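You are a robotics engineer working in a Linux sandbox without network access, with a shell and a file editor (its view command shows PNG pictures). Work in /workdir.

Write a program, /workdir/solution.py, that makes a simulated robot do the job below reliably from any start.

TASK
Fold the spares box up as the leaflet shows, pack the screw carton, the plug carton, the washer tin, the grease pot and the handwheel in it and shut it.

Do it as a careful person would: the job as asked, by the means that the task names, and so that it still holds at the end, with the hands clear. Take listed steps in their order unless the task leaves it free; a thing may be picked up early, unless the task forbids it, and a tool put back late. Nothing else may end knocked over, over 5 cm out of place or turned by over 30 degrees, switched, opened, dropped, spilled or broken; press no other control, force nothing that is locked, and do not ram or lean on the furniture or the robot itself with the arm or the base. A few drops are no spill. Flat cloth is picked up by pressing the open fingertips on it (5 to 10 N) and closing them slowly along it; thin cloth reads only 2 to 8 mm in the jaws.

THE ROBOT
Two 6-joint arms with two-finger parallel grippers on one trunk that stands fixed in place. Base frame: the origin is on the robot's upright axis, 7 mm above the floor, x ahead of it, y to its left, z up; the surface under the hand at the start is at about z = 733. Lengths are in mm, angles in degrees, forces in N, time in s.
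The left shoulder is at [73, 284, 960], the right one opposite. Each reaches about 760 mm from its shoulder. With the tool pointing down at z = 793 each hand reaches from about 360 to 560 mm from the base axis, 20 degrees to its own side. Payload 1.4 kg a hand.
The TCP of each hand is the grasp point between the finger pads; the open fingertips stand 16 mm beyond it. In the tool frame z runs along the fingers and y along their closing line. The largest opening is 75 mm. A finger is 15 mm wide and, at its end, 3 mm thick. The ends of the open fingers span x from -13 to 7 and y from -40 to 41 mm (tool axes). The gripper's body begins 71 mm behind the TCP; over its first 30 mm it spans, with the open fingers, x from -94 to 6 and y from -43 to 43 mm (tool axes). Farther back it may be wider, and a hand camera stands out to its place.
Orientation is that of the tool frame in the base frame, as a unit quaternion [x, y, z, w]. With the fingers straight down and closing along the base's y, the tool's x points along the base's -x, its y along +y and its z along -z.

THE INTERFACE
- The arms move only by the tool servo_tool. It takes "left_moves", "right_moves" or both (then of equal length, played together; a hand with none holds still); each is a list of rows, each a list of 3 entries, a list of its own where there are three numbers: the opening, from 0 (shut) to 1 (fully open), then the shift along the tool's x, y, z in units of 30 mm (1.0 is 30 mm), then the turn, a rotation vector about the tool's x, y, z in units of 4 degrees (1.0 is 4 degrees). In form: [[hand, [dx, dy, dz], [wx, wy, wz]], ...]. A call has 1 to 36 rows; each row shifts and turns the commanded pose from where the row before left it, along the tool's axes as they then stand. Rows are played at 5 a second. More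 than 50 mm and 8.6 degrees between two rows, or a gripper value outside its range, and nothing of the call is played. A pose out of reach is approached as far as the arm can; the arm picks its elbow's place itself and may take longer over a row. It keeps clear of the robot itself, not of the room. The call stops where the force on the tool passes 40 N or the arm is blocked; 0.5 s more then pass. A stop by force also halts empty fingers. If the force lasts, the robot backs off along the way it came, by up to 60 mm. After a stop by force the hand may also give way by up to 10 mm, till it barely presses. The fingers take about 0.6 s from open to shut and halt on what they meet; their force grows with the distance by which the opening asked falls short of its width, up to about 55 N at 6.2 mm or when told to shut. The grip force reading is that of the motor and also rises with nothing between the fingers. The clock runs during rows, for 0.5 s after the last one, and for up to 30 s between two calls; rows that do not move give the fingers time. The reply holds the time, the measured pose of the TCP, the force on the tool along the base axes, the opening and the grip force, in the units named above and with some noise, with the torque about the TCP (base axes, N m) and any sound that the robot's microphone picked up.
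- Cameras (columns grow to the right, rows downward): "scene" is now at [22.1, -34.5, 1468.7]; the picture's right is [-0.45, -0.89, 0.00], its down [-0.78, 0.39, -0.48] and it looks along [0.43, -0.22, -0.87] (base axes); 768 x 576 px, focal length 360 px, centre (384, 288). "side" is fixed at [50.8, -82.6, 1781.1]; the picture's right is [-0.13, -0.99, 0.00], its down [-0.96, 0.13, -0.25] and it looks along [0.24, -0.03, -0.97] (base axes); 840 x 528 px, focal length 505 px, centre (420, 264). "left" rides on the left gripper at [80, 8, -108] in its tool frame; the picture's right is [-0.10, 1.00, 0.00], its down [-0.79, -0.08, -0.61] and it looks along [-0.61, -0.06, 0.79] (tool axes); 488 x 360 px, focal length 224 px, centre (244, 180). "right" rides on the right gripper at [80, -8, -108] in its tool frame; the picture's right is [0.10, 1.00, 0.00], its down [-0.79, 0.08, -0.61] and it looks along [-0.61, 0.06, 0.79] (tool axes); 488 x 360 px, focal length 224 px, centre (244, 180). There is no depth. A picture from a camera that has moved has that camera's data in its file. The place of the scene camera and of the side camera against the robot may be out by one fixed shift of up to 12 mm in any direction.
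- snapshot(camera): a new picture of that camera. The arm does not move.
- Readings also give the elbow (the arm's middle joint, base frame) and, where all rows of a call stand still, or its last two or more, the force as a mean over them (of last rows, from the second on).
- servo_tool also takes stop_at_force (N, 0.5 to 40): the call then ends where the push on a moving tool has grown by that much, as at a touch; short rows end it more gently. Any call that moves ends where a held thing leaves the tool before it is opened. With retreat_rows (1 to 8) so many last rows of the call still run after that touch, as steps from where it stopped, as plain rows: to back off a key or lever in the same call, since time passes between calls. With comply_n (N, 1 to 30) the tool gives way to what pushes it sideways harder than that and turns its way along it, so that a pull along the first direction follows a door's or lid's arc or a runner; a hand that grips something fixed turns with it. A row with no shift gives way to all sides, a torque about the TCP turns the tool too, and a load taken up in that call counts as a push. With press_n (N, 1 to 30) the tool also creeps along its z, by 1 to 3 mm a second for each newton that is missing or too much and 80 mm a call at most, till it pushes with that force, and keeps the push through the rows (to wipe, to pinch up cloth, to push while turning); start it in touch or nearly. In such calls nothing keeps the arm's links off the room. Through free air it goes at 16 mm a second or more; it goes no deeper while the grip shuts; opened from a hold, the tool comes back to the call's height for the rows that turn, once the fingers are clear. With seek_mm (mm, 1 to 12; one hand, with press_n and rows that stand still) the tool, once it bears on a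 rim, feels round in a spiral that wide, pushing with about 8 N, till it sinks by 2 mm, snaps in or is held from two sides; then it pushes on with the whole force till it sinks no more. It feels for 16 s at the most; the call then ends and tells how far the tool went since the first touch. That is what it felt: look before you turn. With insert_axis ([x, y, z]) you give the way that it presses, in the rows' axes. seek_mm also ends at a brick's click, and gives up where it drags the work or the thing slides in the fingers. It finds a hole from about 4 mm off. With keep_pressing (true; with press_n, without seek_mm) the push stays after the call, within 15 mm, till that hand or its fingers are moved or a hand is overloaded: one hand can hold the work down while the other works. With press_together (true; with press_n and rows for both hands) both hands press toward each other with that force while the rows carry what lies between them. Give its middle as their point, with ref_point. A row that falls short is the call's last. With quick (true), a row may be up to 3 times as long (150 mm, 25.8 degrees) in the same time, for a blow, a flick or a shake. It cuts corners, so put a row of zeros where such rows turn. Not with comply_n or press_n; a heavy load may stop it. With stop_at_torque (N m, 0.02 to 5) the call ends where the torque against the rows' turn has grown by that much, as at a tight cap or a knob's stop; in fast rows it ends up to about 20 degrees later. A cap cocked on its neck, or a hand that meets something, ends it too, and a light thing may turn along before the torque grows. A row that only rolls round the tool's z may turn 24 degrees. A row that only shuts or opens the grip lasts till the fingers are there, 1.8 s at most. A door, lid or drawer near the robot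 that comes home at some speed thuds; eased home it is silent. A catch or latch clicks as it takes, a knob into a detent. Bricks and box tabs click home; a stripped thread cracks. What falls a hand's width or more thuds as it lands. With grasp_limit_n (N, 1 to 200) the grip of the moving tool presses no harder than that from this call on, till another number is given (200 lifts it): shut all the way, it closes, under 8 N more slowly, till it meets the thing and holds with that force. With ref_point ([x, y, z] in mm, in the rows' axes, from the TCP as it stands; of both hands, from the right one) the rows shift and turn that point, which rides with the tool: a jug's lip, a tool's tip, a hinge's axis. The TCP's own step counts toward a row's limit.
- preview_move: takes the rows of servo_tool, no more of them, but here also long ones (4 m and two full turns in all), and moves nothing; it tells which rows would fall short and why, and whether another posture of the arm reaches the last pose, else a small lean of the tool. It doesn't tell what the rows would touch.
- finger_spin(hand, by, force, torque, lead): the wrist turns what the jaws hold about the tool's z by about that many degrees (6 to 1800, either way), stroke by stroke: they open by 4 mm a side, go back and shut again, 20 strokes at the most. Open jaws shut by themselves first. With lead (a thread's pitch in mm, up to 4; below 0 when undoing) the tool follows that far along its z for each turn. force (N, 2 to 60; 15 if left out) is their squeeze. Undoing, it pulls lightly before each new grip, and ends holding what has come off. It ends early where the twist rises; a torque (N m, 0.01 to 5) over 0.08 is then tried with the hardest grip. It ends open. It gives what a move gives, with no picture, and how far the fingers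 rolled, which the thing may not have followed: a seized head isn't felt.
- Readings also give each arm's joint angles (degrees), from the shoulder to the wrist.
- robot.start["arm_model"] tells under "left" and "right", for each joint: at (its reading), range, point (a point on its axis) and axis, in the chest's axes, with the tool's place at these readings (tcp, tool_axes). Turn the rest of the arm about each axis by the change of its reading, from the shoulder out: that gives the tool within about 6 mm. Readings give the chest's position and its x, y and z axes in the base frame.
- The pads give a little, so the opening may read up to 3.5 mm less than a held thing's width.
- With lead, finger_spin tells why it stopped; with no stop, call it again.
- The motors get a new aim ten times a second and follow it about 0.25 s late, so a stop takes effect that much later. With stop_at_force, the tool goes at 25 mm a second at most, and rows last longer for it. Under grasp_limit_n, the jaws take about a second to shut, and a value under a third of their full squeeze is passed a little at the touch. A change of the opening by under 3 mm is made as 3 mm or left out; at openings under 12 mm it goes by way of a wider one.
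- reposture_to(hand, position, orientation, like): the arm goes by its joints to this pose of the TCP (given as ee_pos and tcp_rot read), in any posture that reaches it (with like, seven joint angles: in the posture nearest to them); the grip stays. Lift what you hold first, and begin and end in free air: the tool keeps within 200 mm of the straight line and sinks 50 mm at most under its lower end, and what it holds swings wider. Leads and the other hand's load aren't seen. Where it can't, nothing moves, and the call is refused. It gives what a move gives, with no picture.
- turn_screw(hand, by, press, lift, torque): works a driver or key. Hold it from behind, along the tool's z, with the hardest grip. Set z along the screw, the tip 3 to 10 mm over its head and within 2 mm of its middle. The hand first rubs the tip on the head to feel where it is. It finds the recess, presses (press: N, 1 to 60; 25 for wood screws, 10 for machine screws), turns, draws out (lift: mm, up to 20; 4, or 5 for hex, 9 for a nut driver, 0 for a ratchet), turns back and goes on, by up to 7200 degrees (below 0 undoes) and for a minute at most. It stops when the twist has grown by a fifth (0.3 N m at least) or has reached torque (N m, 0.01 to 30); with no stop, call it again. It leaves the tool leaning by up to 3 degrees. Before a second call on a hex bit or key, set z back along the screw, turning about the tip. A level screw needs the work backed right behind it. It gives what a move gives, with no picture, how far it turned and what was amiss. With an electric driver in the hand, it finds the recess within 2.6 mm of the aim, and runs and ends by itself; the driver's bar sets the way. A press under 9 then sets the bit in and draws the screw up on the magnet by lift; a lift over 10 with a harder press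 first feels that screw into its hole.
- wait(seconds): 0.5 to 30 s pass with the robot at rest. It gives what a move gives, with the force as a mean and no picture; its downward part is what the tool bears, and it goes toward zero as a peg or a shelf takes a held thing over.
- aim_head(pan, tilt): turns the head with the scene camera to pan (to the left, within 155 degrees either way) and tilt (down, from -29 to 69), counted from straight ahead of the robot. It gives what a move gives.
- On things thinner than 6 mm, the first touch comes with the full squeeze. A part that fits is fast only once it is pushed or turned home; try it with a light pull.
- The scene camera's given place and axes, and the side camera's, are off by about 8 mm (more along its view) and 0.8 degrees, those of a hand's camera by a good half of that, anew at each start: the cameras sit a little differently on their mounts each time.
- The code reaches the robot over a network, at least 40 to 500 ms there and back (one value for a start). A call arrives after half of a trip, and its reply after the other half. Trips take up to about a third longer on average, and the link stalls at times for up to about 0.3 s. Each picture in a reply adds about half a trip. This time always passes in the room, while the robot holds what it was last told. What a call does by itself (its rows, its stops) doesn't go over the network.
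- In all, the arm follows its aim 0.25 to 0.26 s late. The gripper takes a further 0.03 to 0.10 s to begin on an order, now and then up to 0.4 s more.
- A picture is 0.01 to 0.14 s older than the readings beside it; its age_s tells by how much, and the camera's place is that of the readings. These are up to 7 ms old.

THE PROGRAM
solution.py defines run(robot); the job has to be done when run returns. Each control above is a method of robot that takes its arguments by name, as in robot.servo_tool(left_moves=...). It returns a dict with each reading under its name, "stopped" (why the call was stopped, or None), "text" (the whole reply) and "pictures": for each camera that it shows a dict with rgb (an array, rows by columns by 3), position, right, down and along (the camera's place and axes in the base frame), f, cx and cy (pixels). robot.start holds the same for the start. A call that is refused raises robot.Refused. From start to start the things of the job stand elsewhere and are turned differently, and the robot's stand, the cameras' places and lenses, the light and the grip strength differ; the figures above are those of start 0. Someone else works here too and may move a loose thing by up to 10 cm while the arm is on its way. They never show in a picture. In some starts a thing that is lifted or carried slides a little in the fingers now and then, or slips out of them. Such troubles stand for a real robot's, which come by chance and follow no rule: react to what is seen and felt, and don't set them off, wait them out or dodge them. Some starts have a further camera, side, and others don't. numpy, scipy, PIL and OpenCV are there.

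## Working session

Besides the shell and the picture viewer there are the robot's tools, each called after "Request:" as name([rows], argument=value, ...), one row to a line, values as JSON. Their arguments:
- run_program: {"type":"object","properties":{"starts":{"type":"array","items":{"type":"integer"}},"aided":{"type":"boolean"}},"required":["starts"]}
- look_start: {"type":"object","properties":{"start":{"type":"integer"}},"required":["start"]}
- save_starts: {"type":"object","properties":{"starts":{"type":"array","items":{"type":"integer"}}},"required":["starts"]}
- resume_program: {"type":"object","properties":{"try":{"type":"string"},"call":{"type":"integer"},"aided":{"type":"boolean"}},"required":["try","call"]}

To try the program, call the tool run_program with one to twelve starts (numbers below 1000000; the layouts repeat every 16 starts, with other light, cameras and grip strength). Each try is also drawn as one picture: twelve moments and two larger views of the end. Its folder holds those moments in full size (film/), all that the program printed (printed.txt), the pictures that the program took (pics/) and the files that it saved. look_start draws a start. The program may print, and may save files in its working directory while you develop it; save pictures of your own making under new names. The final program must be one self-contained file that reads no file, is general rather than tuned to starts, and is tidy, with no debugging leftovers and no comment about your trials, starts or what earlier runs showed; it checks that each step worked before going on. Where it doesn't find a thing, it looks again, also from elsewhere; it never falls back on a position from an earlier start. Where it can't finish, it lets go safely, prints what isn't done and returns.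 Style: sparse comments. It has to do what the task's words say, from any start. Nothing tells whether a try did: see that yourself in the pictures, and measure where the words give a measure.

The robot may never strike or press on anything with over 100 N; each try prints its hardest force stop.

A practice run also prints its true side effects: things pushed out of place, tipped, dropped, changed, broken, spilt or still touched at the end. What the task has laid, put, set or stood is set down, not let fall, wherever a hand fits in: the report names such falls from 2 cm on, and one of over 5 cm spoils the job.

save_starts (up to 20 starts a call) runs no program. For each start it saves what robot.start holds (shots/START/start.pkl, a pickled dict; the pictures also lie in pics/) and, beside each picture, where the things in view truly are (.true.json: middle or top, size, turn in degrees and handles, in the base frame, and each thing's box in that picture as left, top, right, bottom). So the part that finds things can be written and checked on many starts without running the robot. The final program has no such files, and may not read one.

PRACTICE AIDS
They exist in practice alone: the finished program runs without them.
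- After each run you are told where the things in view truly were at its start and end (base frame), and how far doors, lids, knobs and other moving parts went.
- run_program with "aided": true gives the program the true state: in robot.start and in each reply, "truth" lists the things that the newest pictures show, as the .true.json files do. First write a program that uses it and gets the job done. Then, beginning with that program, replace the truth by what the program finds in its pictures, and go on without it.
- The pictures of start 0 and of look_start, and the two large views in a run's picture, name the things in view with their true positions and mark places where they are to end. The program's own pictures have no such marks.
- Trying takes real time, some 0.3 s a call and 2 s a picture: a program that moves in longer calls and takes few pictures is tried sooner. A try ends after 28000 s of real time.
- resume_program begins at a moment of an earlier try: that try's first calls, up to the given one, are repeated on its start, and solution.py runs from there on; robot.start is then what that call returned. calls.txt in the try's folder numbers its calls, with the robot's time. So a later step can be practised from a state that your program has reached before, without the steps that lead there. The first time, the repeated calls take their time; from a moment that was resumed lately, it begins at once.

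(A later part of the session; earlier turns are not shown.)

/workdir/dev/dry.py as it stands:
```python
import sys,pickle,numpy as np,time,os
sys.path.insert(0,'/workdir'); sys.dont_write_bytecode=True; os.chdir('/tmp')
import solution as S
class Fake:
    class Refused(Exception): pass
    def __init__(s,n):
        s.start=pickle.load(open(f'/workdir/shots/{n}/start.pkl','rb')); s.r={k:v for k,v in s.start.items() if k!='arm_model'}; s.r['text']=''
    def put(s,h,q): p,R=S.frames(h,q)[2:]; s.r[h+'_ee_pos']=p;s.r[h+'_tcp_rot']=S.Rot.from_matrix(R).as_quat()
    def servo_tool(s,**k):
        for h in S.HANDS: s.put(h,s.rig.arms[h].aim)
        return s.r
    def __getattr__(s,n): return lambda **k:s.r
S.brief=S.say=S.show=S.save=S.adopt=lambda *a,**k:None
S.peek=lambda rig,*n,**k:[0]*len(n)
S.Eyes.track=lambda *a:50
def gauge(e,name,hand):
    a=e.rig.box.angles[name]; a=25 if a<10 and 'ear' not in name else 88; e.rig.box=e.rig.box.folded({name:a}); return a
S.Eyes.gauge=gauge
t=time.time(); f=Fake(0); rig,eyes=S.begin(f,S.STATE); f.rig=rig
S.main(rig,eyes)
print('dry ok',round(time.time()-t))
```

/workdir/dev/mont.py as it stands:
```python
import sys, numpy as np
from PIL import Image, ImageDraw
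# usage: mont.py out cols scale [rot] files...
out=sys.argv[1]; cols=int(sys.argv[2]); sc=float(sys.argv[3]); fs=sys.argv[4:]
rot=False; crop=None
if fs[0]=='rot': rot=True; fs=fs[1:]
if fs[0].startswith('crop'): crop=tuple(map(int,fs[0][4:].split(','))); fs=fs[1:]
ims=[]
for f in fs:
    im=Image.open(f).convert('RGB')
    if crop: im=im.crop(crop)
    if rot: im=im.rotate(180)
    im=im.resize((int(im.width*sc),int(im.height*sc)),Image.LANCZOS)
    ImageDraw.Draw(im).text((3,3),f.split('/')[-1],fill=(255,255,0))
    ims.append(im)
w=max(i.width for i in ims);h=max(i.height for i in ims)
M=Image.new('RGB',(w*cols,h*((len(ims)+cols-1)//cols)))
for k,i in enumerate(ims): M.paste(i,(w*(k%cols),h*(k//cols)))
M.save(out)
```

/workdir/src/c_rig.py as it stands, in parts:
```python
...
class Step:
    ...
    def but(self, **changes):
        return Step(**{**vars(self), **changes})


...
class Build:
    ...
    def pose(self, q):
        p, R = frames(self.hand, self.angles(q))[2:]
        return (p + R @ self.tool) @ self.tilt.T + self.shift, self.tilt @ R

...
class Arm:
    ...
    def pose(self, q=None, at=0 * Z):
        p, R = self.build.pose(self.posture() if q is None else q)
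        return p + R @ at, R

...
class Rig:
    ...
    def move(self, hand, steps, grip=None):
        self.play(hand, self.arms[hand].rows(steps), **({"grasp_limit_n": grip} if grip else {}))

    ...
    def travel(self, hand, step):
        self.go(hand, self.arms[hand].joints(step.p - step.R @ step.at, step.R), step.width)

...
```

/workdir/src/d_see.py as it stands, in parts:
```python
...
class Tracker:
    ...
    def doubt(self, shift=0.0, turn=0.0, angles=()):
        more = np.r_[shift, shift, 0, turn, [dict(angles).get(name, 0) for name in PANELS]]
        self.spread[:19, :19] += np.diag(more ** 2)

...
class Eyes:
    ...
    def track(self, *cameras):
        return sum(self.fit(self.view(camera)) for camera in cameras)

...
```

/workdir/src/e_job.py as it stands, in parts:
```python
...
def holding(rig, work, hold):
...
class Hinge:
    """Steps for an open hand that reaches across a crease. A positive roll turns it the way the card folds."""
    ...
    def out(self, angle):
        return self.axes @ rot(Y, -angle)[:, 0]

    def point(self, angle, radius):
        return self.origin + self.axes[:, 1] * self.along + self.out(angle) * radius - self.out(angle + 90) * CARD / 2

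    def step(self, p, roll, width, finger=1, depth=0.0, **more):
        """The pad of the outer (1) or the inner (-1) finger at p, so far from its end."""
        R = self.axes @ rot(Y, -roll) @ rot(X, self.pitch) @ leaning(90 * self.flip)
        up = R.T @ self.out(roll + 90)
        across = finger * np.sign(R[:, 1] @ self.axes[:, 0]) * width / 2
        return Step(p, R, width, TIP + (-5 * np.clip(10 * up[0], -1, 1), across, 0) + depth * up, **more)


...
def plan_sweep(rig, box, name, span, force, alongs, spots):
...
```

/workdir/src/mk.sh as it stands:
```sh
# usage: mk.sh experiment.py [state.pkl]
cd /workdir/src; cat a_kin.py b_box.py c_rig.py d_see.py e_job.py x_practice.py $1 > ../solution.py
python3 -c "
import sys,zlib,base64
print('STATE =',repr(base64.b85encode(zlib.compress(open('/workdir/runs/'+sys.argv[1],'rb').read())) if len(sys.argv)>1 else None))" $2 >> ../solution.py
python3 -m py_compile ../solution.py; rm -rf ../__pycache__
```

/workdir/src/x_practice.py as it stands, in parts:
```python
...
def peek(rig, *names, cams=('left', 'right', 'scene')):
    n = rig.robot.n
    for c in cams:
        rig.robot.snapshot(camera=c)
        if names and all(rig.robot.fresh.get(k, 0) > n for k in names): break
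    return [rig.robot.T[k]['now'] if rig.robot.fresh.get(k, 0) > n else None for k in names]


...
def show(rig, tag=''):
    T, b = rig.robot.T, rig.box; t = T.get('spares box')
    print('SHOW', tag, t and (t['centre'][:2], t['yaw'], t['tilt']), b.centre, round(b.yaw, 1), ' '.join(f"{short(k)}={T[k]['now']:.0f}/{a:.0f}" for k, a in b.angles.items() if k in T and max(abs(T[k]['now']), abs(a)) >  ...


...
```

Request:
resume_program(try="031_start12", call=55, aided=true)

```text
start 12: the program ran to its end; ended at 167 s after 34 calls; force stops 1, the hardest at 40 N; side effects: none; picture: runs/035_start12/film.png
truly, at the start (base frame, mm): spares box middle [340.0, 34.0, 742.0], turned 44.0 degrees; screw carton middle [490.0, -228.0, 752.0], turned -105.0 degrees; spares box inside top [339.0, 35.0, 744.0], turned 44.0 degrees; plug carton middle [673.0, -34.0, 752.0], turned -43.0 degrees; washer tin middle [559.0, -162.0, 751.0], turned 178.0 degrees; grease pot middle [594.0, -225.0, 753.0], turned -139.0 degrees; handwheel middle [603.0, 69.0, 753.0], turned 52.0 degrees; spares box back wall middle [259.0, 117.0, 742.0], turned to -0.0 degrees (shut 90.0, open 0.0); spares box left front ear middle [332.0, -138.0, 742.0], turned to -0.0 degrees (shut 90.0, open 0.0); spares box right side middle [430.0, 122.0, 742.0], turned to 0.0 degrees (shut 90.0, open 0.0); spares box right back ear middle [349.0, 205.0, 742.0], turned to 0.0 degrees (shut 90.0, open 0.0); leaflet middle [459.0, 287.0, 888.0], turned -51.0 degrees; spares box left side middle [250.0, -54.0, 742.0], turned to 0.0 degrees (shut 90.0, open 0.0); spares box left back ear middle [169.0, 29.0, 742.0], turned to 0.0 degrees (shut 90.0, open 0.0); spares box front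 wall middle [421.0, -49.0, 742.0], turned to -0.0 degrees (shut 90.0, open 0.0); spares box lid middle [181.0, 196.0, 742.0], turned to 0.0 degrees (shut 90.0, open 0.0)
truly, at the end (base frame, mm): spares box middle [361.0, -5.0, 742.0], turned 46.0 degrees; screw carton middle [490.0, -228.0, 752.0], turned -105.0 degrees; spares box inside top [360.0, -4.0, 744.0], turned 46.0 degrees; plug carton middle [673.0, -34.0, 752.0], turned -43.0 degrees; washer tin middle [559.0, -162.0, 751.0], turned 178.0 degrees; grease pot middle [594.0, -225.0, 753.0], turned -139.0 degrees; handwheel middle [603.0, 69.0, 753.0], turned 52.0 degrees; spares box right side middle [448.0, 87.0, 742.0], turned to 0.0 degrees (shut 90.0, open 0.0); spares box right back ear middle [364.0, 166.0, 742.0], turned to 0.0 degrees (shut 90.0, open 0.0); spares box front wall middle [445.0, -85.0, 742.0], turned to 0.1 degrees (shut 90.0, open 0.0); spares box left side middle [274.0, -96.0, 742.0], turned to 0.0 degrees (shut 90.0, open 0.0); spares box wall top middle [466.0, -104.0, 742.0], turned to -0.0 degrees (shut 90.0, open 0.0); spares box left front ear middle [359.0, -177.0, 742.0], turned to 0.0 degrees (shut 90.0, open 0.0); spares box back wall middle [277.0, 75.0, 742.0], turned to 0.0 degrees (shut 90.0, open 0.0); spares box inner wall middle [485.0, -123.0, 742.0], turned to -0.0 degrees (shut 90.0, open 0.0); spares box right front ear middle [533.0, 6.0, 742.0], turned to 0.0 degrees (shut 90.0, open 0.0)
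truly, parts that move: spares box back wall turns from 90 (shut) to 0 (open) degrees: -0 at the start, -0 to -0 on the way, 0 at the end; spares box left front ear turns from 90 (shut) to 0 (open) degrees: -0 at the start, -0 to -0 on the way, 0 at the end; spares box right side turns from 90 (shut) to 0 (open) degrees: 0 at the start, 0 to 11.1 on the way, 0 at the end; spares box right back ear turns from 90 (shut) to 0 (open) degrees: 0 at the start, 0 to 0 on the way, 0 at the end; spares box left side turns from 90 (shut) to 0 (open) degrees: 0 at the start, 0 to 0 on the way, 0 at the end; spares box left back ear turns from 90 (shut) to 0 (open) degrees: 0 at the start, 0 to 0 on the way, 0 at the end; spares box front wall turns from 90 (shut) to 0 (open) degrees: -0 at the start, -0 to 0.1 on the way, 0.1 at the end; spares box lid turns from 90 (shut) to 0 (open) degrees: 0 at the start, 0 to 0 on the way, -0 at the end

 right side (40, -1, -30) -37.85655805934886 [-30. -25.   3.]

fr 15: -0.0 r42 y44 a-2 F-16,-2,-5 | 0.0 r42 y44 a-1 F-15,-1,0 | 3 r41 y44 a2 F-15,-0,2 | 6 r41 y44 a6 F-15,-0,2 | 10 r41 y44 a11 F-14,-1,5 | -0.0 r52 y58 a170 F-0,0,0 | [-0.0]

fr 15: -0.0 r42 y45 a-1 F-16,-0,-5 | -0.0 r42 y44 a-1 F-15,-3,-0 | 3 r41 y44 a3 F-15,1,3 | 7 r41 y45 a7 F-14,-1,2 | 10 r41 y45 a11 F-15,-1,5 | 11 r41 y46 a12 F-15,1,4 | 
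ERR Failed('the left arm was stopped: stopped in row 2 (right hand): the force on the tool passed its limit at 40 N (the readings are from after the stop); the commanded pose is now the measured one') ['main:1247', 'move:381', 'play:378']
```

```bash
cd /workdir; ls runs/035_start12/pics | grep png | tr '\n' ' '; F=$(ls runs/035_start12/pics/*left.png | tail -6); python3 dev/mont.py v/m.png 6 4 crop250,105,320,205 $F; tail -12 runs/035_start12/calls.txt | tr '\n' ';'; for r in 020 021 022 023 024 025 026 027; do echo; echo $r; head -c 600 runs/${r}_*/printed.txt | tail -c 450; done
```

```text
075_scene.png 082_left.png 084_left.png 087_left.png 089_left.png 091_left.png 093_left.png 095_left.png 098_left.png 100_left.png 102_left.png 104_left.png 107_left.png 109_left.png 111_left.png 113_left.png 78 157.9 s snapshot;79 159.4 s servo_tool;80 159.7 s snapshot;81 161.1 s servo_tool;82 161.4 s snapshot;83 162.6 s servo_tool;84 162.9 s snapshot;85 164.1 s servo_tool;86 164.4 s snapshot;87 165.6 s servo_tool;88 165.9 s snapshot;89 167.1 s servo_tool;
020
LOOK  ([368.0, -37.0, 734.0], -4.0, 0) 
left hand would fall short: row 23, 24, 25, 26, 27, 28, 29, 30, 31, 32, 33, 34, 35, 36 (row 23: the arm would meet the robot's body; short by 5.0 mm and 0.0 degrees; no clear posture reaches the last pose from here)

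021
 1.6] err [ 0.7  2.6 -1.4] [0.4 0.3 0.5] F [ 1.9  0.2 10.5] w 75.0 
 l at [-32.8 -40.6  31.8] err [-3.2  1.  -1.2] [0.3 0.8 0.2] F [ 0.1 -0.6  0.7] w 75.0 
LOOK  ([316.0, 11.0, 742.0], 41.0, 0) 
 l at [ 19.6 -37.5   1.6] err [-0.4  2.5 -1.4] [0.3 0.1 0.5] F [ 0.9 -2.  10.9] w 75.0 
 l at [  6.1 -38.8   1.6] err [ 0.3  2.6 -1.4] [0.7 0.5 0.2] F [ 0.7  3.2 10.1] w 74.8 
 l at [  3.6 -41.1  30.9] err [-2.2  0.3 -2.1] [0.3 0.8 0.1] F [ 0.8  0.6 -0.8]
022
 1.5] err [ 2.8  9.6 -1.5] [ 2.4 -0.4 -0.1] F [ 1.3  1.  10.8] w 74.8 
 l at [-90.7 -84.3  31. ] err [-1.3  2.1 -2. ] [0.7 0.1 0.1] F [ 1.2  2.4 -1.1] w 75.0 
LOOK  ([336.0, -17.0, 742.0], 41.0, 0) 
 l at [ 21.  -36.5   1.3] err [ 1.   3.5 -1.7] [ 0.4 -0.  -0.2] F [-0.3 -1.2 10.9] w 75.0 
 l at [ 12.  -56.1   2.6] err [ 0.3  1.  -0.4] [ 0.5  0.3 -0.4] F [ 0.2 -0.8  8.4] w 75.0 
 l at [ 10.1 -55.7  30.9] err [-1.7  1.4 -2.1] [ 0.5  0.7 -0.5] F [ 0
023
npy>", line 88, in _run_code
  File "solution.py", line 546, in run
    for _ in range(2): drag(rig, goal, 39); look(rig)
                       ~~~~^^^^^^^^^^^^^^^
  File "solution.py", line 503, in drag
    rig.park(OTHER[hand])
    ~~~~~~~~^^^^^^^^^^^^^
  File "solution.py", line 452, in park
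    self.go(hand, aim, self.arms[hand].wi
024
 1.4] err [ 3.2  9.1 -1.6] [ 2.3 -0.5 -0. ] F [ 0.3 -0.1 10.3] w 74.8 
 l at [-90.5 -84.8  30.6] err [-1.1  1.6 -2.4] [0.6 0.2 0.1] F [ 0.6 -0.4 -0.8] w 75.0 
LOOK  ([336.0, -18.0, 742.0], 41.0, 0) 
 l at [ 16.6 -37.5   1.4] err [-3.4  2.5 -1.6] [ 0.4  0.3 -0.5] F [-0.4  1.2 11.2] w 75.0 
 l at [ 10.  -53.4   2.1] err [-2.4  3.  -0.9] [ 0.9  0.7 -0.3] F [-0.4  5.9  9.4] w 74.8 
 l at [ 10.8 -54.5  28.5] err [-1.6  1.9 -4.5] [ 0.6  0.4 -0.4] F [-0
025
 [147.1  39.5  -0.7] err [-3.4 -0.5 -0.7] [0.3 1.  0.2] F [ 8.3 -2.4  1.5] w 25.5 [10.6, 0.0, 0.0]
15 7 0 l at [141.6  39.1   0.7] err [-8.9 -0.9  0.7] [-0.2  1.8  0.3] F [ 7.4 -0.8  2. ] w 25.5 [-0.0, -0.0]
10 10 0 l at [141.4  40.1  -0.6] err [-9.1  0.1 -0.6] [0.4 2.1 0.4] F [11.1 -3.2  2.7] w 25.8 [9.3, 12.7, 0.1]
15 10 0 l at [140.6  39.6   1.1] err [-9.9 -0.4  1.1] [0.3 2.3 0.2] F [ 9.5 -1.1  1.9] w 25.8 [9.4, 12.9, 0.1]
5 10 0 l at [142.1  
026
] 25.8 | 20 20.3 [-9.6  6. ] 25.8 | 25 30.6 [-10.2   5.8] 25.8 | 30 10.5 [0.8 0.1] 24.9 | 35 10.5 [-0.7  0.4] 24.9 | rest 10.5
LOOK  ([341.0, -27.0, 742.0], 45.0, 0) rs=10
shut 10.6 [ -5.  -19.2] 55.2 | 8 22.5 [ -8.8 -16.4] 54.6 | 18 31.9 [-11.5 -14.6] 49.0 | 28 40.7 [-15.9 -14. ] 44.8 | 36 48.6 [-16.4 -11.2] 44.8 | rest 16.8 [ -6.1 -19.1] 74.8 | 
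shut 16.5 [ -7.5 -17.6] 52.6 | 8 27.4 [ -9.6 -15.1] 44.8 | 18 37.8 [-13.2 -12.5] 44.8 | 28 48.5 [-17
027
LOOK  ([343.0, -26.0, 742.0], 45.0, 0) rs=27
[-20. -60.   3.] [ 0.   2.6 -9.7]
75 67.5 [-7.7  5.5] 4.5 | rest 26.3
90 110.9 [-0.9  4.7] 4.2 | rest 42.8
105 131.4 [1.5 3.6] 4.2 | rest 62.5
120 70.5 [-0.9 -0.1] 3.9 | rest 55.8
135 128.2 [-3.2  7.8] 6.2 | rest 72.7
150 72.7 [-1. -0.] 4.8 | rest 60.8
LOOK  ([338.0, -31.0, 742.0], 44.0, 0) 
LOOK  ([338.0, -31.0, 742.0], 44.0, 0) 
```

View /workdir/v/m.png

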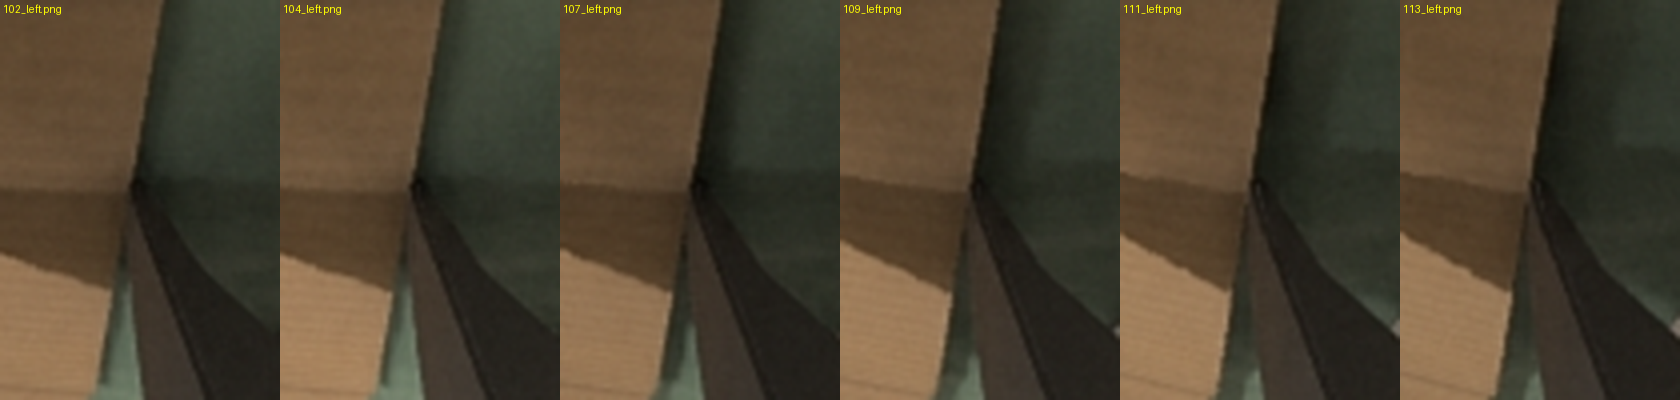

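```bash
cd /workdir; grep -v LOOK runs/025_*/printed.txt | sed 's/ l at.*F / F/' | tail -22 | cut -c1-110; head -c 420 runs/026_*/printed.txt | tail -c 330; echo; sed -n '1,200p' runs/025_start12/solution.py 2>/dev/null | tail -32 | cut -c1-220; ls runs/026_start12
```

```text
left 39.99999999999999 -1 [-60. -50.   3.] [  0.   0. -10.]
10 7 0 F[ 8.3 -2.4  1.5] w 25.5 [10.6, 0.0, 0.0]
15 7 0 F[ 7.4 -0.8  2. ] w 25.5 [-0.0, -0.0]
10 10 0 F[11.1 -3.2  2.7] w 25.8 [9.3, 12.7, 0.1]
15 10 0 F[ 9.5 -1.1  1.9] w 25.8 [9.4, 12.9, 0.1]
5 10 0 F[10.7 -2.   3.4] w 25.8 [9.2, 14.9, 0.2]
15 10 12 F[7.8 1.4 7.5] w 25.5 [-0.0, -0.0]
15 10 -12 F[10.9 -1.2  2. ] w 25.8 [10.4, 14.8, 0.0]
15 13 0 F[14.1 -3.3  3.4] w 25.8 [7.7, 9.8, 0.0]
  2.2] 25.8 | 10 9.2 [-9.7  3.6] 25.8 | 15 14.3 [-10.4   5.4] 25.8 | 20 20.3 [-9.6  6. ] 25.8 | 25 30.6 [-10.2   5.8] 25.8 | 30 10.5 [0.8 0.1] 24.9 | 35 10.5 [-0.7  0.4] 24.9 | rest 10.5
LOOK  ([341.0, -27.0, 742.0], 45.0, 0) rs=10
shut 10.6 [ -5.  -19.2] 55.2 | 8 22.5 [ -8.8 -16.4] 54.6 | 18 31.9 [-11.5 -14.6] 49.0 | 28 40.7 [-
            panels[f"{name} {end} ear"] = (name + " side", (126.5 * s, 88 * t), 90 * t, mirrored(
                [(104, 88), (148.6, 88), (148.6, 127), (139, 146), (104, 146)], t))
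    return {name: (parent, np.array([*at, CARD / 2]), way, np.c_[outline, np.full(len(outline), CARD / 2)])
            for name, (parent, at, way, outline) in panels.items()}


PANELS = blank_panels()


class Box:
    """The place of the box and the angles of its creases. Its x points to the right side, its y to the back."""

    def __init__(self, centre, yaw, angles=None):
        self.centre, self.yaw, self.axes = np.array(centre, float), yaw, rot(Z, yaw)
        self.angles = dict(angles or dict.fromkeys(PANELS, 0.0))

    def moved(self, centre, yaw):
        return Box(centre, yaw, self.angles)

    def folded(self, angles):
        return Box(self.centre, self.yaw, {**self.angles, **angles})

    def at(self, x, y, z):
        return self.centre + self.axes @ (x, y, z)

    def pose(self, name):
        """Shift and turn that take a panel from the flat drawing to where it is."""
        parent, pivot, way, _ = PANELS[name]
        if parent is None:
            return self.centre, self.axes
        o, M = self.pose(parent)
        turn = rot(heading(way - 90), self.angles[name])
calls.txt
film
film.png
pics
printed.txt
solution.py
```

```bash
cd /workdir; grep -n "^def main" -B22 -A26 runs/026_start12/solution.py | cut -d- -f2- | cut -c1-230 | grep -v "^$" | tail -42
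```

```text
        for t in rig.robot.snapshot(camera=c)['truth']:
            if t['name']=='spares box': tilt=t['tilt']
            if t['name'].endswith(name): a=rig.box.angles[name]=t['now']
        if a is not None: break
    if tilt: print('tilt',tilt,end=' ')
    return a or 0
def edge_step(rig, name, way, theta, r, roll, push, up=0.0, deep=0, width=25, **more):
    o, A = rig.box.crease(name); along, flip, pitch = way
    R = A @ rot(Y, -roll) @ rot(X, pitch) @ leaning(90 * flip)
    at = TIP + Y * np.sign(R[:, 1] @ A[:, 0]) * width / 2 - X * 5 * np.clip(10 * R[2, 0], -1, 1) - deep*Z
    P = A @ rot(Y, -theta)
    return Step(o + P @ (r, along, -CARD / 2) + up * Z, R, width, at, P @ push, **more)
def brief(rig,h,name,tag):
    th=angle(rig,name); o,A=rig.box.crease(name); a=rig.arms[h]
    print(tag,th,((A@rot(Y,-th)).T@-a.force)[::2],a.opening,end=' | '); return th
561:def main(robot):
    rig = practice(robot, 12)
    drag(rig,rig.box.at(-40,-55,0),42); look(rig)
    name='right side'; h='left'; way=(40,-1,0)
    E=lambda *a,**k: edge_step(rig,name,way,*a,**k)
    works = rig.rate([(h,[E(0,55,-8,(0,0,0),30),E(0,49,-8,(-10,0,0)),E(45,49,0,(-10,0,10))],0)], ("bench", *PANELS))
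    (h, ws), (g, hs) = rig.pair(works, pressing(rig, [(x, y) for x in (20,40) for y in (-70, -50)], 24))
    rig.park(h); rig.travel(g, hs[0]); rig.move(g, hs[1:]); rig.travel(h, ws[0])
    rig.move(g,[hs[-1].but(push=hs[-1].push+7*rig.box.axes[:,0])])
    rig.move(h,[E(0,55,-8,(0,0,0),speed=30),E(0,55,-8,(0,0,-5),hold=1),E(0,49,-8,(-10,0,-3),hold=3)])
    for th,ft in ((5,3),(10,5),(15,6),(20,7),(25,8),(30,9),(35,9),(40,10),(45,10)):
        s=E(th,49,-8+th/6,(-10,0,ft)); rig.move(h,[s])
        if brief(rig,h,name,th)<th/3: break
    rig.move(h,[s.but(push=0*Z),s.but(p=s.p+25*Z,push=0*Z)]); rest=angle(rig,name); print('rest',rest)
    rig.move(g,hs[::-1]); rig.park(g); look(rig)
    o, A = rig.box.crease(name); arm=rig.arms[h]; way=(0,-1,0)
    def P(roll,gap,width,N=0,up=0,inset=10,**more):
        R = A @ rot(Y, -roll) @ leaning(90 * way[1])
        return Step(o + A @ (-inset, way[0], CARD / 2) - R[:, 2] * up, R, width, TIP - Y * np.sign(R[:, 1] @ A[:, 0]) * gap / 2, -N * Z, **more)
    rig.move(h,[P(-2,75,75,up=40),P(-2,75,75,speed=30),P(-2,75,75,20)])
    for rep in range(3):
        rig.move(h,[P(-2,arm.opening,75,20),P(-2,10+49*np.cos(np.radians(rest)),0,20,hold=4)],grip=12); brief(rig,h,name,'shut')
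        if arm.opening<10: break
        for r in (8,18,28,36): rig.move(h,[P(r,arm.opening-4,0,20)]); brief(rig,h,name,r)
        w=min(75,arm.opening+30)
        rig.move(h,[P(20,arm.opening+10,w,20),P(-2,w,w,20)]); rest=brief(rig,h,name,'rest'); print()
    for r in (10,25,35,45):
```

```bash
cd /workdir/src; cat > x8.py <<'E'


def main(rig, eyes):
    name='left side'; span=49
    work, hold, _ = plan_sweep(rig, rig.box, name, span, 6, (0,), [(60,0)])
    h=work.hand
    with holding(rig, work, hold):
      for pitch in (-20,0):
        for test,L in dict(time=[dict(hold=40)]*3,cycle=[dict(a=2),{}]*4,less=[dict(fr=f) for f in (8,6,5,4,3,2)],more=[dict(fr=f) for f in (12,14,16)],
                           rollp=[dict(roll=r) for r in (-2,4,10,16)],rolln=[dict(roll=r) for r in (-14,-20,-26)]).items():
            H=Hinge(rig.box,name,(0,work.way[1],pitch))
            e=H.step(H.point(0,span),-8,15,speed=30); b=e.but(p=e.p+9*H.out(0))
            rig.travel(h,b.but(p=b.p+25*Z)); print('\n',pitch,test,end=': ')
            def at(a=12,fr=10,roll=-8,hold=1): return H.step(H.point(a,span),roll,15,push=-fr*H.out(a)+a*.42*H.out(a+90),speed=15,hold=hold)
            rig.move(h,[b,b.but(push=-5*Z,hold=1),e.but(push=-10*H.out(0)-3*Z,hold=3),at(4),at(8)])
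            for k in [{}]+L:
                s=at(**k); rig.move(h,[s]); th,=peek(rig,name,cams=(h,)); d=H.axes.T@(rig.arms[h].pose(at=s.at)[0]-H.origin)
                print(f'{th or 0:.1f}/{d[2]-49*np.sin(np.radians(th or 0)):.1f}',end=' ')
                if d[0]<30: break
            rig.move(h,[s.but(push=0*Z),b.but(p=b.p+25*Z)]); eyes.tracker.doubt(2,1); eyes.track(h)
    show(rig)
E
sh mk.sh x8.py 031_start12/drag.pkl; python3 ../dev/dry.py | tail -1 | tail -c 20
```

```text
.5 0.0/8.5 dry ok 1
```

Request:
resume_program(try="031_start12", call=55, aided=true)

```text
start 12: the program ran to its end; ended at 328 s after 114 calls; force stops 1, the hardest at 40 N; side effects: spares is still touched; picture: runs/036_start12/film.png
truly, at the start (base frame, mm): spares box middle [340.0, 34.0, 742.0], turned 44.0 degrees; screw carton middle [490.0, -228.0, 752.0], turned -105.0 degrees; spares box inside top [339.0, 35.0, 744.0], turned 44.0 degrees; plug carton middle [673.0, -34.0, 752.0], turned -43.0 degrees; washer tin middle [559.0, -162.0, 751.0], turned 178.0 degrees; grease pot middle [594.0, -225.0, 753.0], turned -139.0 degrees; handwheel middle [603.0, 69.0, 753.0], turned 52.0 degrees; spares box back wall middle [259.0, 117.0, 742.0], turned to -0.0 degrees (shut 90.0, open 0.0); spares box left front ear middle [332.0, -138.0, 742.0], turned to -0.0 degrees (shut 90.0, open 0.0); spares box right side middle [430.0, 122.0, 742.0], turned to 0.0 degrees (shut 90.0, open 0.0); spares box right back ear middle [349.0, 205.0, 742.0], turned to 0.0 degrees (shut 90.0, open 0.0); leaflet middle [459.0, 287.0, 888.0], turned -51.0 degrees; spares box left side middle [250.0, -54.0, 742.0], turned to 0.0 degrees (shut 90.0, open 0.0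); spares box left back ear middle [169.0, 29.0, 742.0], turned to 0.0 degrees (shut 90.0, open 0.0); spares box front wall middle [421.0, -49.0, 742.0], turned to -0.0 degrees (shut 90.0, open 0.0); spares box lid middle [181.0, 196.0, 742.0], turned to 0.0 degrees (shut 90.0, open 0.0)
truly, at the end (base frame, mm): spares box middle [372.0, 1.0, 742.0], turned 44.0 degrees; screw carton middle [490.0, -228.0, 752.0], turned -105.0 degrees; spares box inside top [371.0, 3.0, 744.0], turned 44.0 degrees; plug carton middle [673.0, -34.0, 752.0], turned -43.0 degrees; washer tin middle [559.0, -162.0, 751.0], turned 178.0 degrees; grease pot middle [594.0, -225.0, 753.0], turned -139.0 degrees; handwheel middle [603.0, 69.0, 753.0], turned 52.0 degrees; spares box left side middle [281.0, -86.0, 742.0], turned to -0.0 degrees (shut 90.0, open 0.0); spares box right side middle [463.0, 89.0, 742.0], turned to 0.0 degrees (shut 90.0, open 0.0); spares box left front ear middle [362.0, -171.0, 742.0], turned to 0.0 degrees (shut 90.0, open 0.0); spares box left back ear middle [201.0, -2.0, 742.0], turned to 0.0 degrees (shut 90.0, open 0.0); spares box back wall middle [292.0, 86.0, 742.0], turned to 0.0 degrees (shut 90.0, open 0.0); spares box right back ear middle [383.0, 172.0, 742.0], turned to 0.1 degrees (shut 90.0, open 0.0); spares box front wall middle [453.0, -83.0, 742.0], turned to 0.1 degrees (shut 90.0, open 0.0); spares box right front ear middle [544.0, 4.0, 742.0], turned to 0.0 degrees (shut 90.0, open 0.0); spares box wall top middle [472.0, -103.0, 742.0], turned to -0.0 degrees (shut 90.0, open 0.0)
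truly, parts that move: spares box back wall turns from 90 (shut) to 0 (open) degrees: -0 at the start, -0 to -0 on the way, 0 at the end; spares box left front ear turns from 90 (shut) to 0 (open) degrees: -0 at the start, -0 to -0 on the way, 0 at the end; spares box right side turns from 90 (shut) to 0 (open) degrees: 0 at the start, 0 to 0 on the way, 0 at the end; spares box right back ear turns from 90 (shut) to 0 (open) degrees: 0 at the start, 0 to 0.1 on the way, 0.1 at the end; spares box left side turns from 90 (shut) to 0 (open) degrees: 0 at the start, 0 to 12.6 on the way, -0 at the end; spares box left back ear turns from 90 (shut) to 0 (open) degrees: 0 at the start, 0 to 0 on the way, 0 at the end; spares box front wall turns from 90 (shut) to 0 (open) degrees: -0 at the start, -0 to 0.1 on the way, 0.1 at the end; spares box lid turns from 90 (shut) to 0 (open) degrees: 0 at the start, 0 to 0 on the way, -0 at the end

 -20 time: 10.2/0.3 10.2/0.3 10.2/0.3 10.1/0.4 
 -20 cycle: 11.5/0.0 1.8/0.1 11.7/-0.1 1.8/0.2 10.7/-0.0 2.5/-0.2 10.9/0.0 2.2/-0.1 9.5/-0.1 
 -20 less: 10.4/0.0 11.3/-0.1 11.4/-0.2 0.0/27.4 
 -20 more: 11.0/0.6 11.4/0.8 11.5/0.9 11.6/0.9 
 -20 rollp: 11.4/0.0 12.6/0.0 12.6/-0.4 0.1/23.4 
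 -20 rolln: 11.2/0.6 11.4/0.7 11.3/0.7 10.9/1.1 
 0 time: 10.7/0.2 10.7/0.3 10.7/0.3 10.7/0.3 
 0 cycle: 
ERR Failed('the right arm was stopped: stopped in row 12 (left hand): the force on the tool passed its limit at 40 N (the readings are from after the stop); the commanded pose is now the measured one') ['main:1245', 'move:381', 'play:378']
```

```bash
cd /workdir/src; cat > x8.py <<'E'


def main(rig, eyes):
  span=49
  for name,spots,al in (('left side',[(55,0)],(0,)),('right side',list(product((-30,0,30),(-55,-25,0,25,55))),(0,20,40))):
    work, hold, _ = plan_sweep(rig, rig.box, name, span, 5, al, spots)
    h=work.hand; hold.steps[-1].push=hold.steps[-1].push*.9
    with holding(rig, work, hold):
        for rep in range(3):
            eyes.tracker.doubt(2,1); eyes.track(h)
            H=Hinge(rig.box,name,work.way)
            e=H.step(H.point(0,span),-8,15,speed=30); b=e.but(p=e.p+9*H.out(0))
            rig.travel(h,b.but(p=b.p+25*Z)); print('\n',name,end=': ')
            def at(a=12,fr=11,roll=-8,hold=1): return H.step(H.point(a,span),roll,15,push=-fr*H.out(a)+min(a*.42,7)*H.out(a+90),speed=15,hold=hold)
            rig.move(h,[b,b.but(push=-5*Z,hold=1),e.but(push=-10*H.out(0)-3*Z,hold=3),at(4),at(8)])
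            for a in (12,13.5,15,16.5,18,20,23,26,30,35,40,46):
                s=at(a); rig.move(h,[s]); th,=peek(rig,name,cams=(h,)); d=H.axes.T@(rig.arms[h].pose(at=s.at)[0]-H.origin); f=rig.arms[h].force
                print(f'{th or 0:.1f}/{d[2]-49*np.sin(np.radians(th or 0)):.1f}/{f@H.out(th):.0f},{-f@H.out(th+90):.0f}/{np.linalg.norm(rig.arms[hold.hand].force):.0f}',end=' ')
                if th<a-12: break
            rig.move(h,[s.but(push=0*Z),b.but(p=b.p+45*Z)])
            if th>25: break
  show(rig)
E
sh mk.sh x8.py 031_start12/drag.pkl; python3 ../dev/dry.py | tail -1 | tail -c 20
```

```text
9.7/1,-0/1 dry ok 5
```

Request:
resume_program(try="031_start12", call=55, aided=true)

```text
start 12: the program ran to its end; ended at 271 s after 101 calls; force stops 0; side effects: none; picture: runs/037_start12/film.png
truly, at the start (base frame, mm): spares box middle [340.0, 34.0, 742.0], turned 44.0 degrees; screw carton middle [490.0, -228.0, 752.0], turned -105.0 degrees; spares box inside top [339.0, 35.0, 744.0], turned 44.0 degrees; plug carton middle [673.0, -34.0, 752.0], turned -43.0 degrees; washer tin middle [559.0, -162.0, 751.0], turned 178.0 degrees; grease pot middle [594.0, -225.0, 753.0], turned -139.0 degrees; handwheel middle [603.0, 69.0, 753.0], turned 52.0 degrees; spares box back wall middle [259.0, 117.0, 742.0], turned to -0.0 degrees (shut 90.0, open 0.0); spares box left front ear middle [332.0, -138.0, 742.0], turned to -0.0 degrees (shut 90.0, open 0.0); spares box right side middle [430.0, 122.0, 742.0], turned to 0.0 degrees (shut 90.0, open 0.0); spares box right back ear middle [349.0, 205.0, 742.0], turned to 0.0 degrees (shut 90.0, open 0.0); leaflet middle [459.0, 287.0, 888.0], turned -51.0 degrees; spares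 box left side middle [250.0, -54.0, 742.0], turned to 0.0 degrees (shut 90.0, open 0.0); spares box left back ear middle [169.0, 29.0, 742.0], turned to 0.0 degrees (shut 90.0, open 0.0); spares box front wall middle [421.0, -49.0, 742.0], turned to -0.0 degrees (shut 90.0, open 0.0); spares box lid middle [181.0, 196.0, 742.0], turned to 0.0 degrees (shut 90.0, open 0.0)
truly, at the end (base frame, mm): spares box middle [357.0, -4.0, 742.0], turned 51.0 degrees; screw carton middle [490.0, -228.0, 752.0], turned -105.0 degrees; spares box inside top [356.0, -3.0, 744.0], turned 51.0 degrees; plug carton middle [673.0, -34.0, 752.0], turned -43.0 degrees; washer tin middle [559.0, -162.0, 751.0], turned 178.0 degrees; grease pot middle [594.0, -225.0, 753.0], turned -139.0 degrees; handwheel middle [603.0, 69.0, 753.0], turned 52.0 degrees; spares box front wall middle [448.0, -77.0, 742.0], turned to 0.1 degrees (shut 90.0, open 0.0); spares box left side middle [278.0, -101.0, 743.0], turned to 0.9 degrees (shut 90.0, open 0.0); spares box left front ear middle [369.0, -176.0, 743.0], turned to 0.0 degrees (shut 90.0, open 0.0); spares box wall top middle [469.0, -95.0, 742.0], turned to -0.0 degrees (shut 90.0, open 0.0); spares box inner wall middle [490.0, -112.0, 742.0], turned to -0.0 degrees (shut 90.0, open 0.0); spares box back wall middle [267.0, 70.0, 742.0], turned to 0.0 degrees (shut 90.0, open 0.0); spares box right side middle [437.0, 94.0, 742.0], turned to 0.0 degrees (shut 90.0, open 0.0); spares box right front ear middle [528.0, 20.0, 742.0], turned to 0.1 degrees (shut 90.0, open 0.0); spares box left back ear middle [188.0, -28.0, 743.0], turned to 0.0 degrees (shut 90.0, open 0.0)
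truly, parts that move: spares box back wall turns from 90 (shut) to 0 (open) degrees: -0 at the start, -0 to -0 on the way, 0 at the end; spares box left front ear turns from 90 (shut) to 0 (open) degrees: -0 at the start, -0 to -0 on the way, 0 at the end; spares box right side turns from 90 (shut) to 0 (open) degrees: 0 at the start, 0 to 13.6 on the way, 0 at the end; spares box right back ear turns from 90 (shut) to 0 (open) degrees: 0 at the start, 0 to 0.1 on the way, 0.1 at the end; spares box left side turns from 90 (shut) to 0 (open) degrees: 0 at the start, 0 to 16 on the way, 0.9 at the end; spares box left back ear turns from 90 (shut) to 0 (open) degrees: 0 at the start, 0 to 0 on the way, 0 at the end; spares box front wall turns from 90 (shut) to 0 (open) degrees: -0 at the start, -0 to 0.1 on the way, 0.1 at the end; spares box lid turns from 90 (shut) to 0 (open) degrees: 0 at the start, 0 to 0 on the way, -0 at the end

 left side: 10.5/0.9/11,6/24 12.3/0.9/10,5/24 14.6/1.3/10,7/23 0.1/63.9/-1,0/24 
 left side: 10.5/0.7/11,5/23 12.0/0.7/12,6/23 13.9/1.1/10,6/24 0.1/66.1/1,-1/24 
 left side: 10.9/0.7/9,6/23 12.9/0.6/9,5/24 14.3/0.7/11,5/23 16.0/0.6/11,6/25 0.9/65.1/-2,-0/24 
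 right side: 6.4/-0.4/11,4/25 7.9/-0.7/12,3/25 8.8/-0.4/11,4/26 9.9/-0.2/11,4/26 10.3/-0.4/11,5/24 10.6/-0.0/11,5/26 0.0/17.6/1,1/27 
 right side: 7.7/-0.4/9,3/25 8.8/-0.4/9,3/26 9.3/0.2/11,4/25 10.3/-0.1/9,4/27 10.8/0.1/10,4/25 11.0/0.2/10,6/26 11.9/0.0/10,5/26 13.6/0.3/10,6/26 
 right side: 0.0/7.4/-0,1/25 0.0/8.3/1,2/24 SHOW  ([357.0, -4.0], 51.0, 0) [383.5  -4.8 740.7] 42.8
```

```bash
cd /workdir/src; sed -i "s/,('right side',list(product((-30,0,30),(-55,-25,0,25,55))),(0,20,40))):/,):/; s/fr=11/fr=15/; s/span, 5, al/span, 8, al/" x8.py; sh mk.sh x8.py 031_start12/drag.pkl
```

```text
(no output)
```

Request:
resume_program(try="031_start12", call=55, aided=true)

```text
start 12: the program ran to its end; ended at 193 s after 57 calls; force stops 0; side effects: none; picture: runs/038_start12/film.png
truly, at the start (base frame, mm): spares box middle [340.0, 34.0, 742.0], turned 44.0 degrees; screw carton middle [490.0, -228.0, 752.0], turned -105.0 degrees; spares box inside top [339.0, 35.0, 744.0], turned 44.0 degrees; plug carton middle [673.0, -34.0, 752.0], turned -43.0 degrees; washer tin middle [559.0, -162.0, 751.0], turned 178.0 degrees; grease pot middle [594.0, -225.0, 753.0], turned -139.0 degrees; handwheel middle [603.0, 69.0, 753.0], turned 52.0 degrees; spares box back wall middle [259.0, 117.0, 742.0], turned to -0.0 degrees (shut 90.0, open 0.0); spares box left front ear middle [332.0, -138.0, 742.0], turned to -0.0 degrees (shut 90.0, open 0.0); spares box right side middle [430.0, 122.0, 742.0], turned to 0.0 degrees (shut 90.0, open 0.0); spares box right back ear middle [349.0, 205.0, 742.0], turned to 0.0 degrees (shut 90.0, open 0.0); leaflet middle [459.0, 287.0, 888.0], turned -51.0 degrees; spares box left side middle [250.0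, -54.0, 742.0], turned to 0.0 degrees (shut 90.0, open 0.0); spares box left back ear middle [169.0, 29.0, 742.0], turned to 0.0 degrees (shut 90.0, open 0.0); spares box front wall middle [421.0, -49.0, 742.0], turned to -0.0 degrees (shut 90.0, open 0.0); spares box lid middle [181.0, 196.0, 742.0], turned to 0.0 degrees (shut 90.0, open 0.0)
truly, at the end (base frame, mm): spares box middle [371.0, 1.0, 742.0], turned 43.0 degrees; screw carton middle [490.0, -228.0, 752.0], turned -105.0 degrees; spares box inside top [369.0, 2.0, 744.0], turned 43.0 degrees; plug carton middle [673.0, -34.0, 752.0], turned -43.0 degrees; washer tin middle [559.0, -162.0, 751.0], turned 178.0 degrees; grease pot middle [594.0, -225.0, 753.0], turned -139.0 degrees; handwheel middle [603.0, 69.0, 753.0], turned 52.0 degrees; spares box right side middle [463.0, 87.0, 742.0], turned to 0.0 degrees (shut 90.0, open 0.0); spares box right back ear middle [384.0, 171.0, 742.0], turned to 0.0 degrees (shut 90.0, open 0.0); spares box back wall middle [291.0, 86.0, 742.0], turned to -0.0 degrees (shut 90.0, open 0.0); spares box right front ear middle [543.0, 1.0, 742.0], turned to 0.0 degrees (shut 90.0, open 0.0); spares box front wall middle [450.0, -84.0, 742.0], turned to 0.0 degrees (shut 90.0, open 0.0); spares box wall top middle [469.0, -105.0, 742.0], turned to -0.0 degrees (shut 90.0, open 0.0); spares box left side middle [280.0, -84.0, 752.0], turned to 22.4 degrees (shut 90.0, open 0.0); spares box inner wall middle [487.0, -125.0, 742.0], turned to -0.0 degrees (shut 90.0, open 0.0); leaflet middle [459.0, 287.0, 888.0], turned -51.0 degrees
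truly, parts that move: spares box back wall turns from 90 (shut) to 0 (open) degrees: -0 at the start, -0 to -0 on the way, -0 at the end; spares box left front ear turns from 90 (shut) to 0 (open) degrees: -0 at the start, -0 to -0 on the way, 0 at the end; spares box right side turns from 90 (shut) to 0 (open) degrees: 0 at the start, 0 to 0 on the way, 0 at the end; spares box right back ear turns from 90 (shut) to 0 (open) degrees: 0 at the start, 0 to 0 on the way, 0 at the end; spares box left side turns from 90 (shut) to 0 (open) degrees: 0 at the start, 0 to 48.2 on the way, 22.4 at the end; spares box left back ear turns from 90 (shut) to 0 (open) degrees: 0 at the start, 0 to 0 on the way, 0 at the end; spares box front wall turns from 90 (shut) to 0 (open) degrees: -0 at the start, -0 to -0 on the way, 0 at the end; spares box lid turns from 90 (shut) to 0 (open) degrees: 0 at the start, 0 to 0 on the way, -0 at the end

 left side: 8.7/0.8/15,4/25 10.2/0.9/15,5/26 13.0/0.7/15,6/26 14.7/0.7/15,6/25 14.7/0.7/14,6/25 14.7/0.7/13,7/25 18.9/0.7/15,7/24 21.3/0.8/14,7/25 5.3/64.3/-1,-0/25 
 left side: 14.1/-0.0/15,4/25 16.5/-0.2/15,5/25 17.1/-0.2/16,6/25 19.7/0.1/15,6/26 19.7/-0.0/15,6/25 21.5/0.1/15,7/25 23.0/0.1/14,7/24 26.3/-0.1/15,8/25 31.3/0.1/14,6/25 36.4/-0.3/14,7/24 42.0/-0.2/15,6/25 48.2/-0.3/13,6/25 SHOW  ([371.0, 1.0], 43.0, 0) [385.7  -4.1 740.6] 43.1 ls=48/-0
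```

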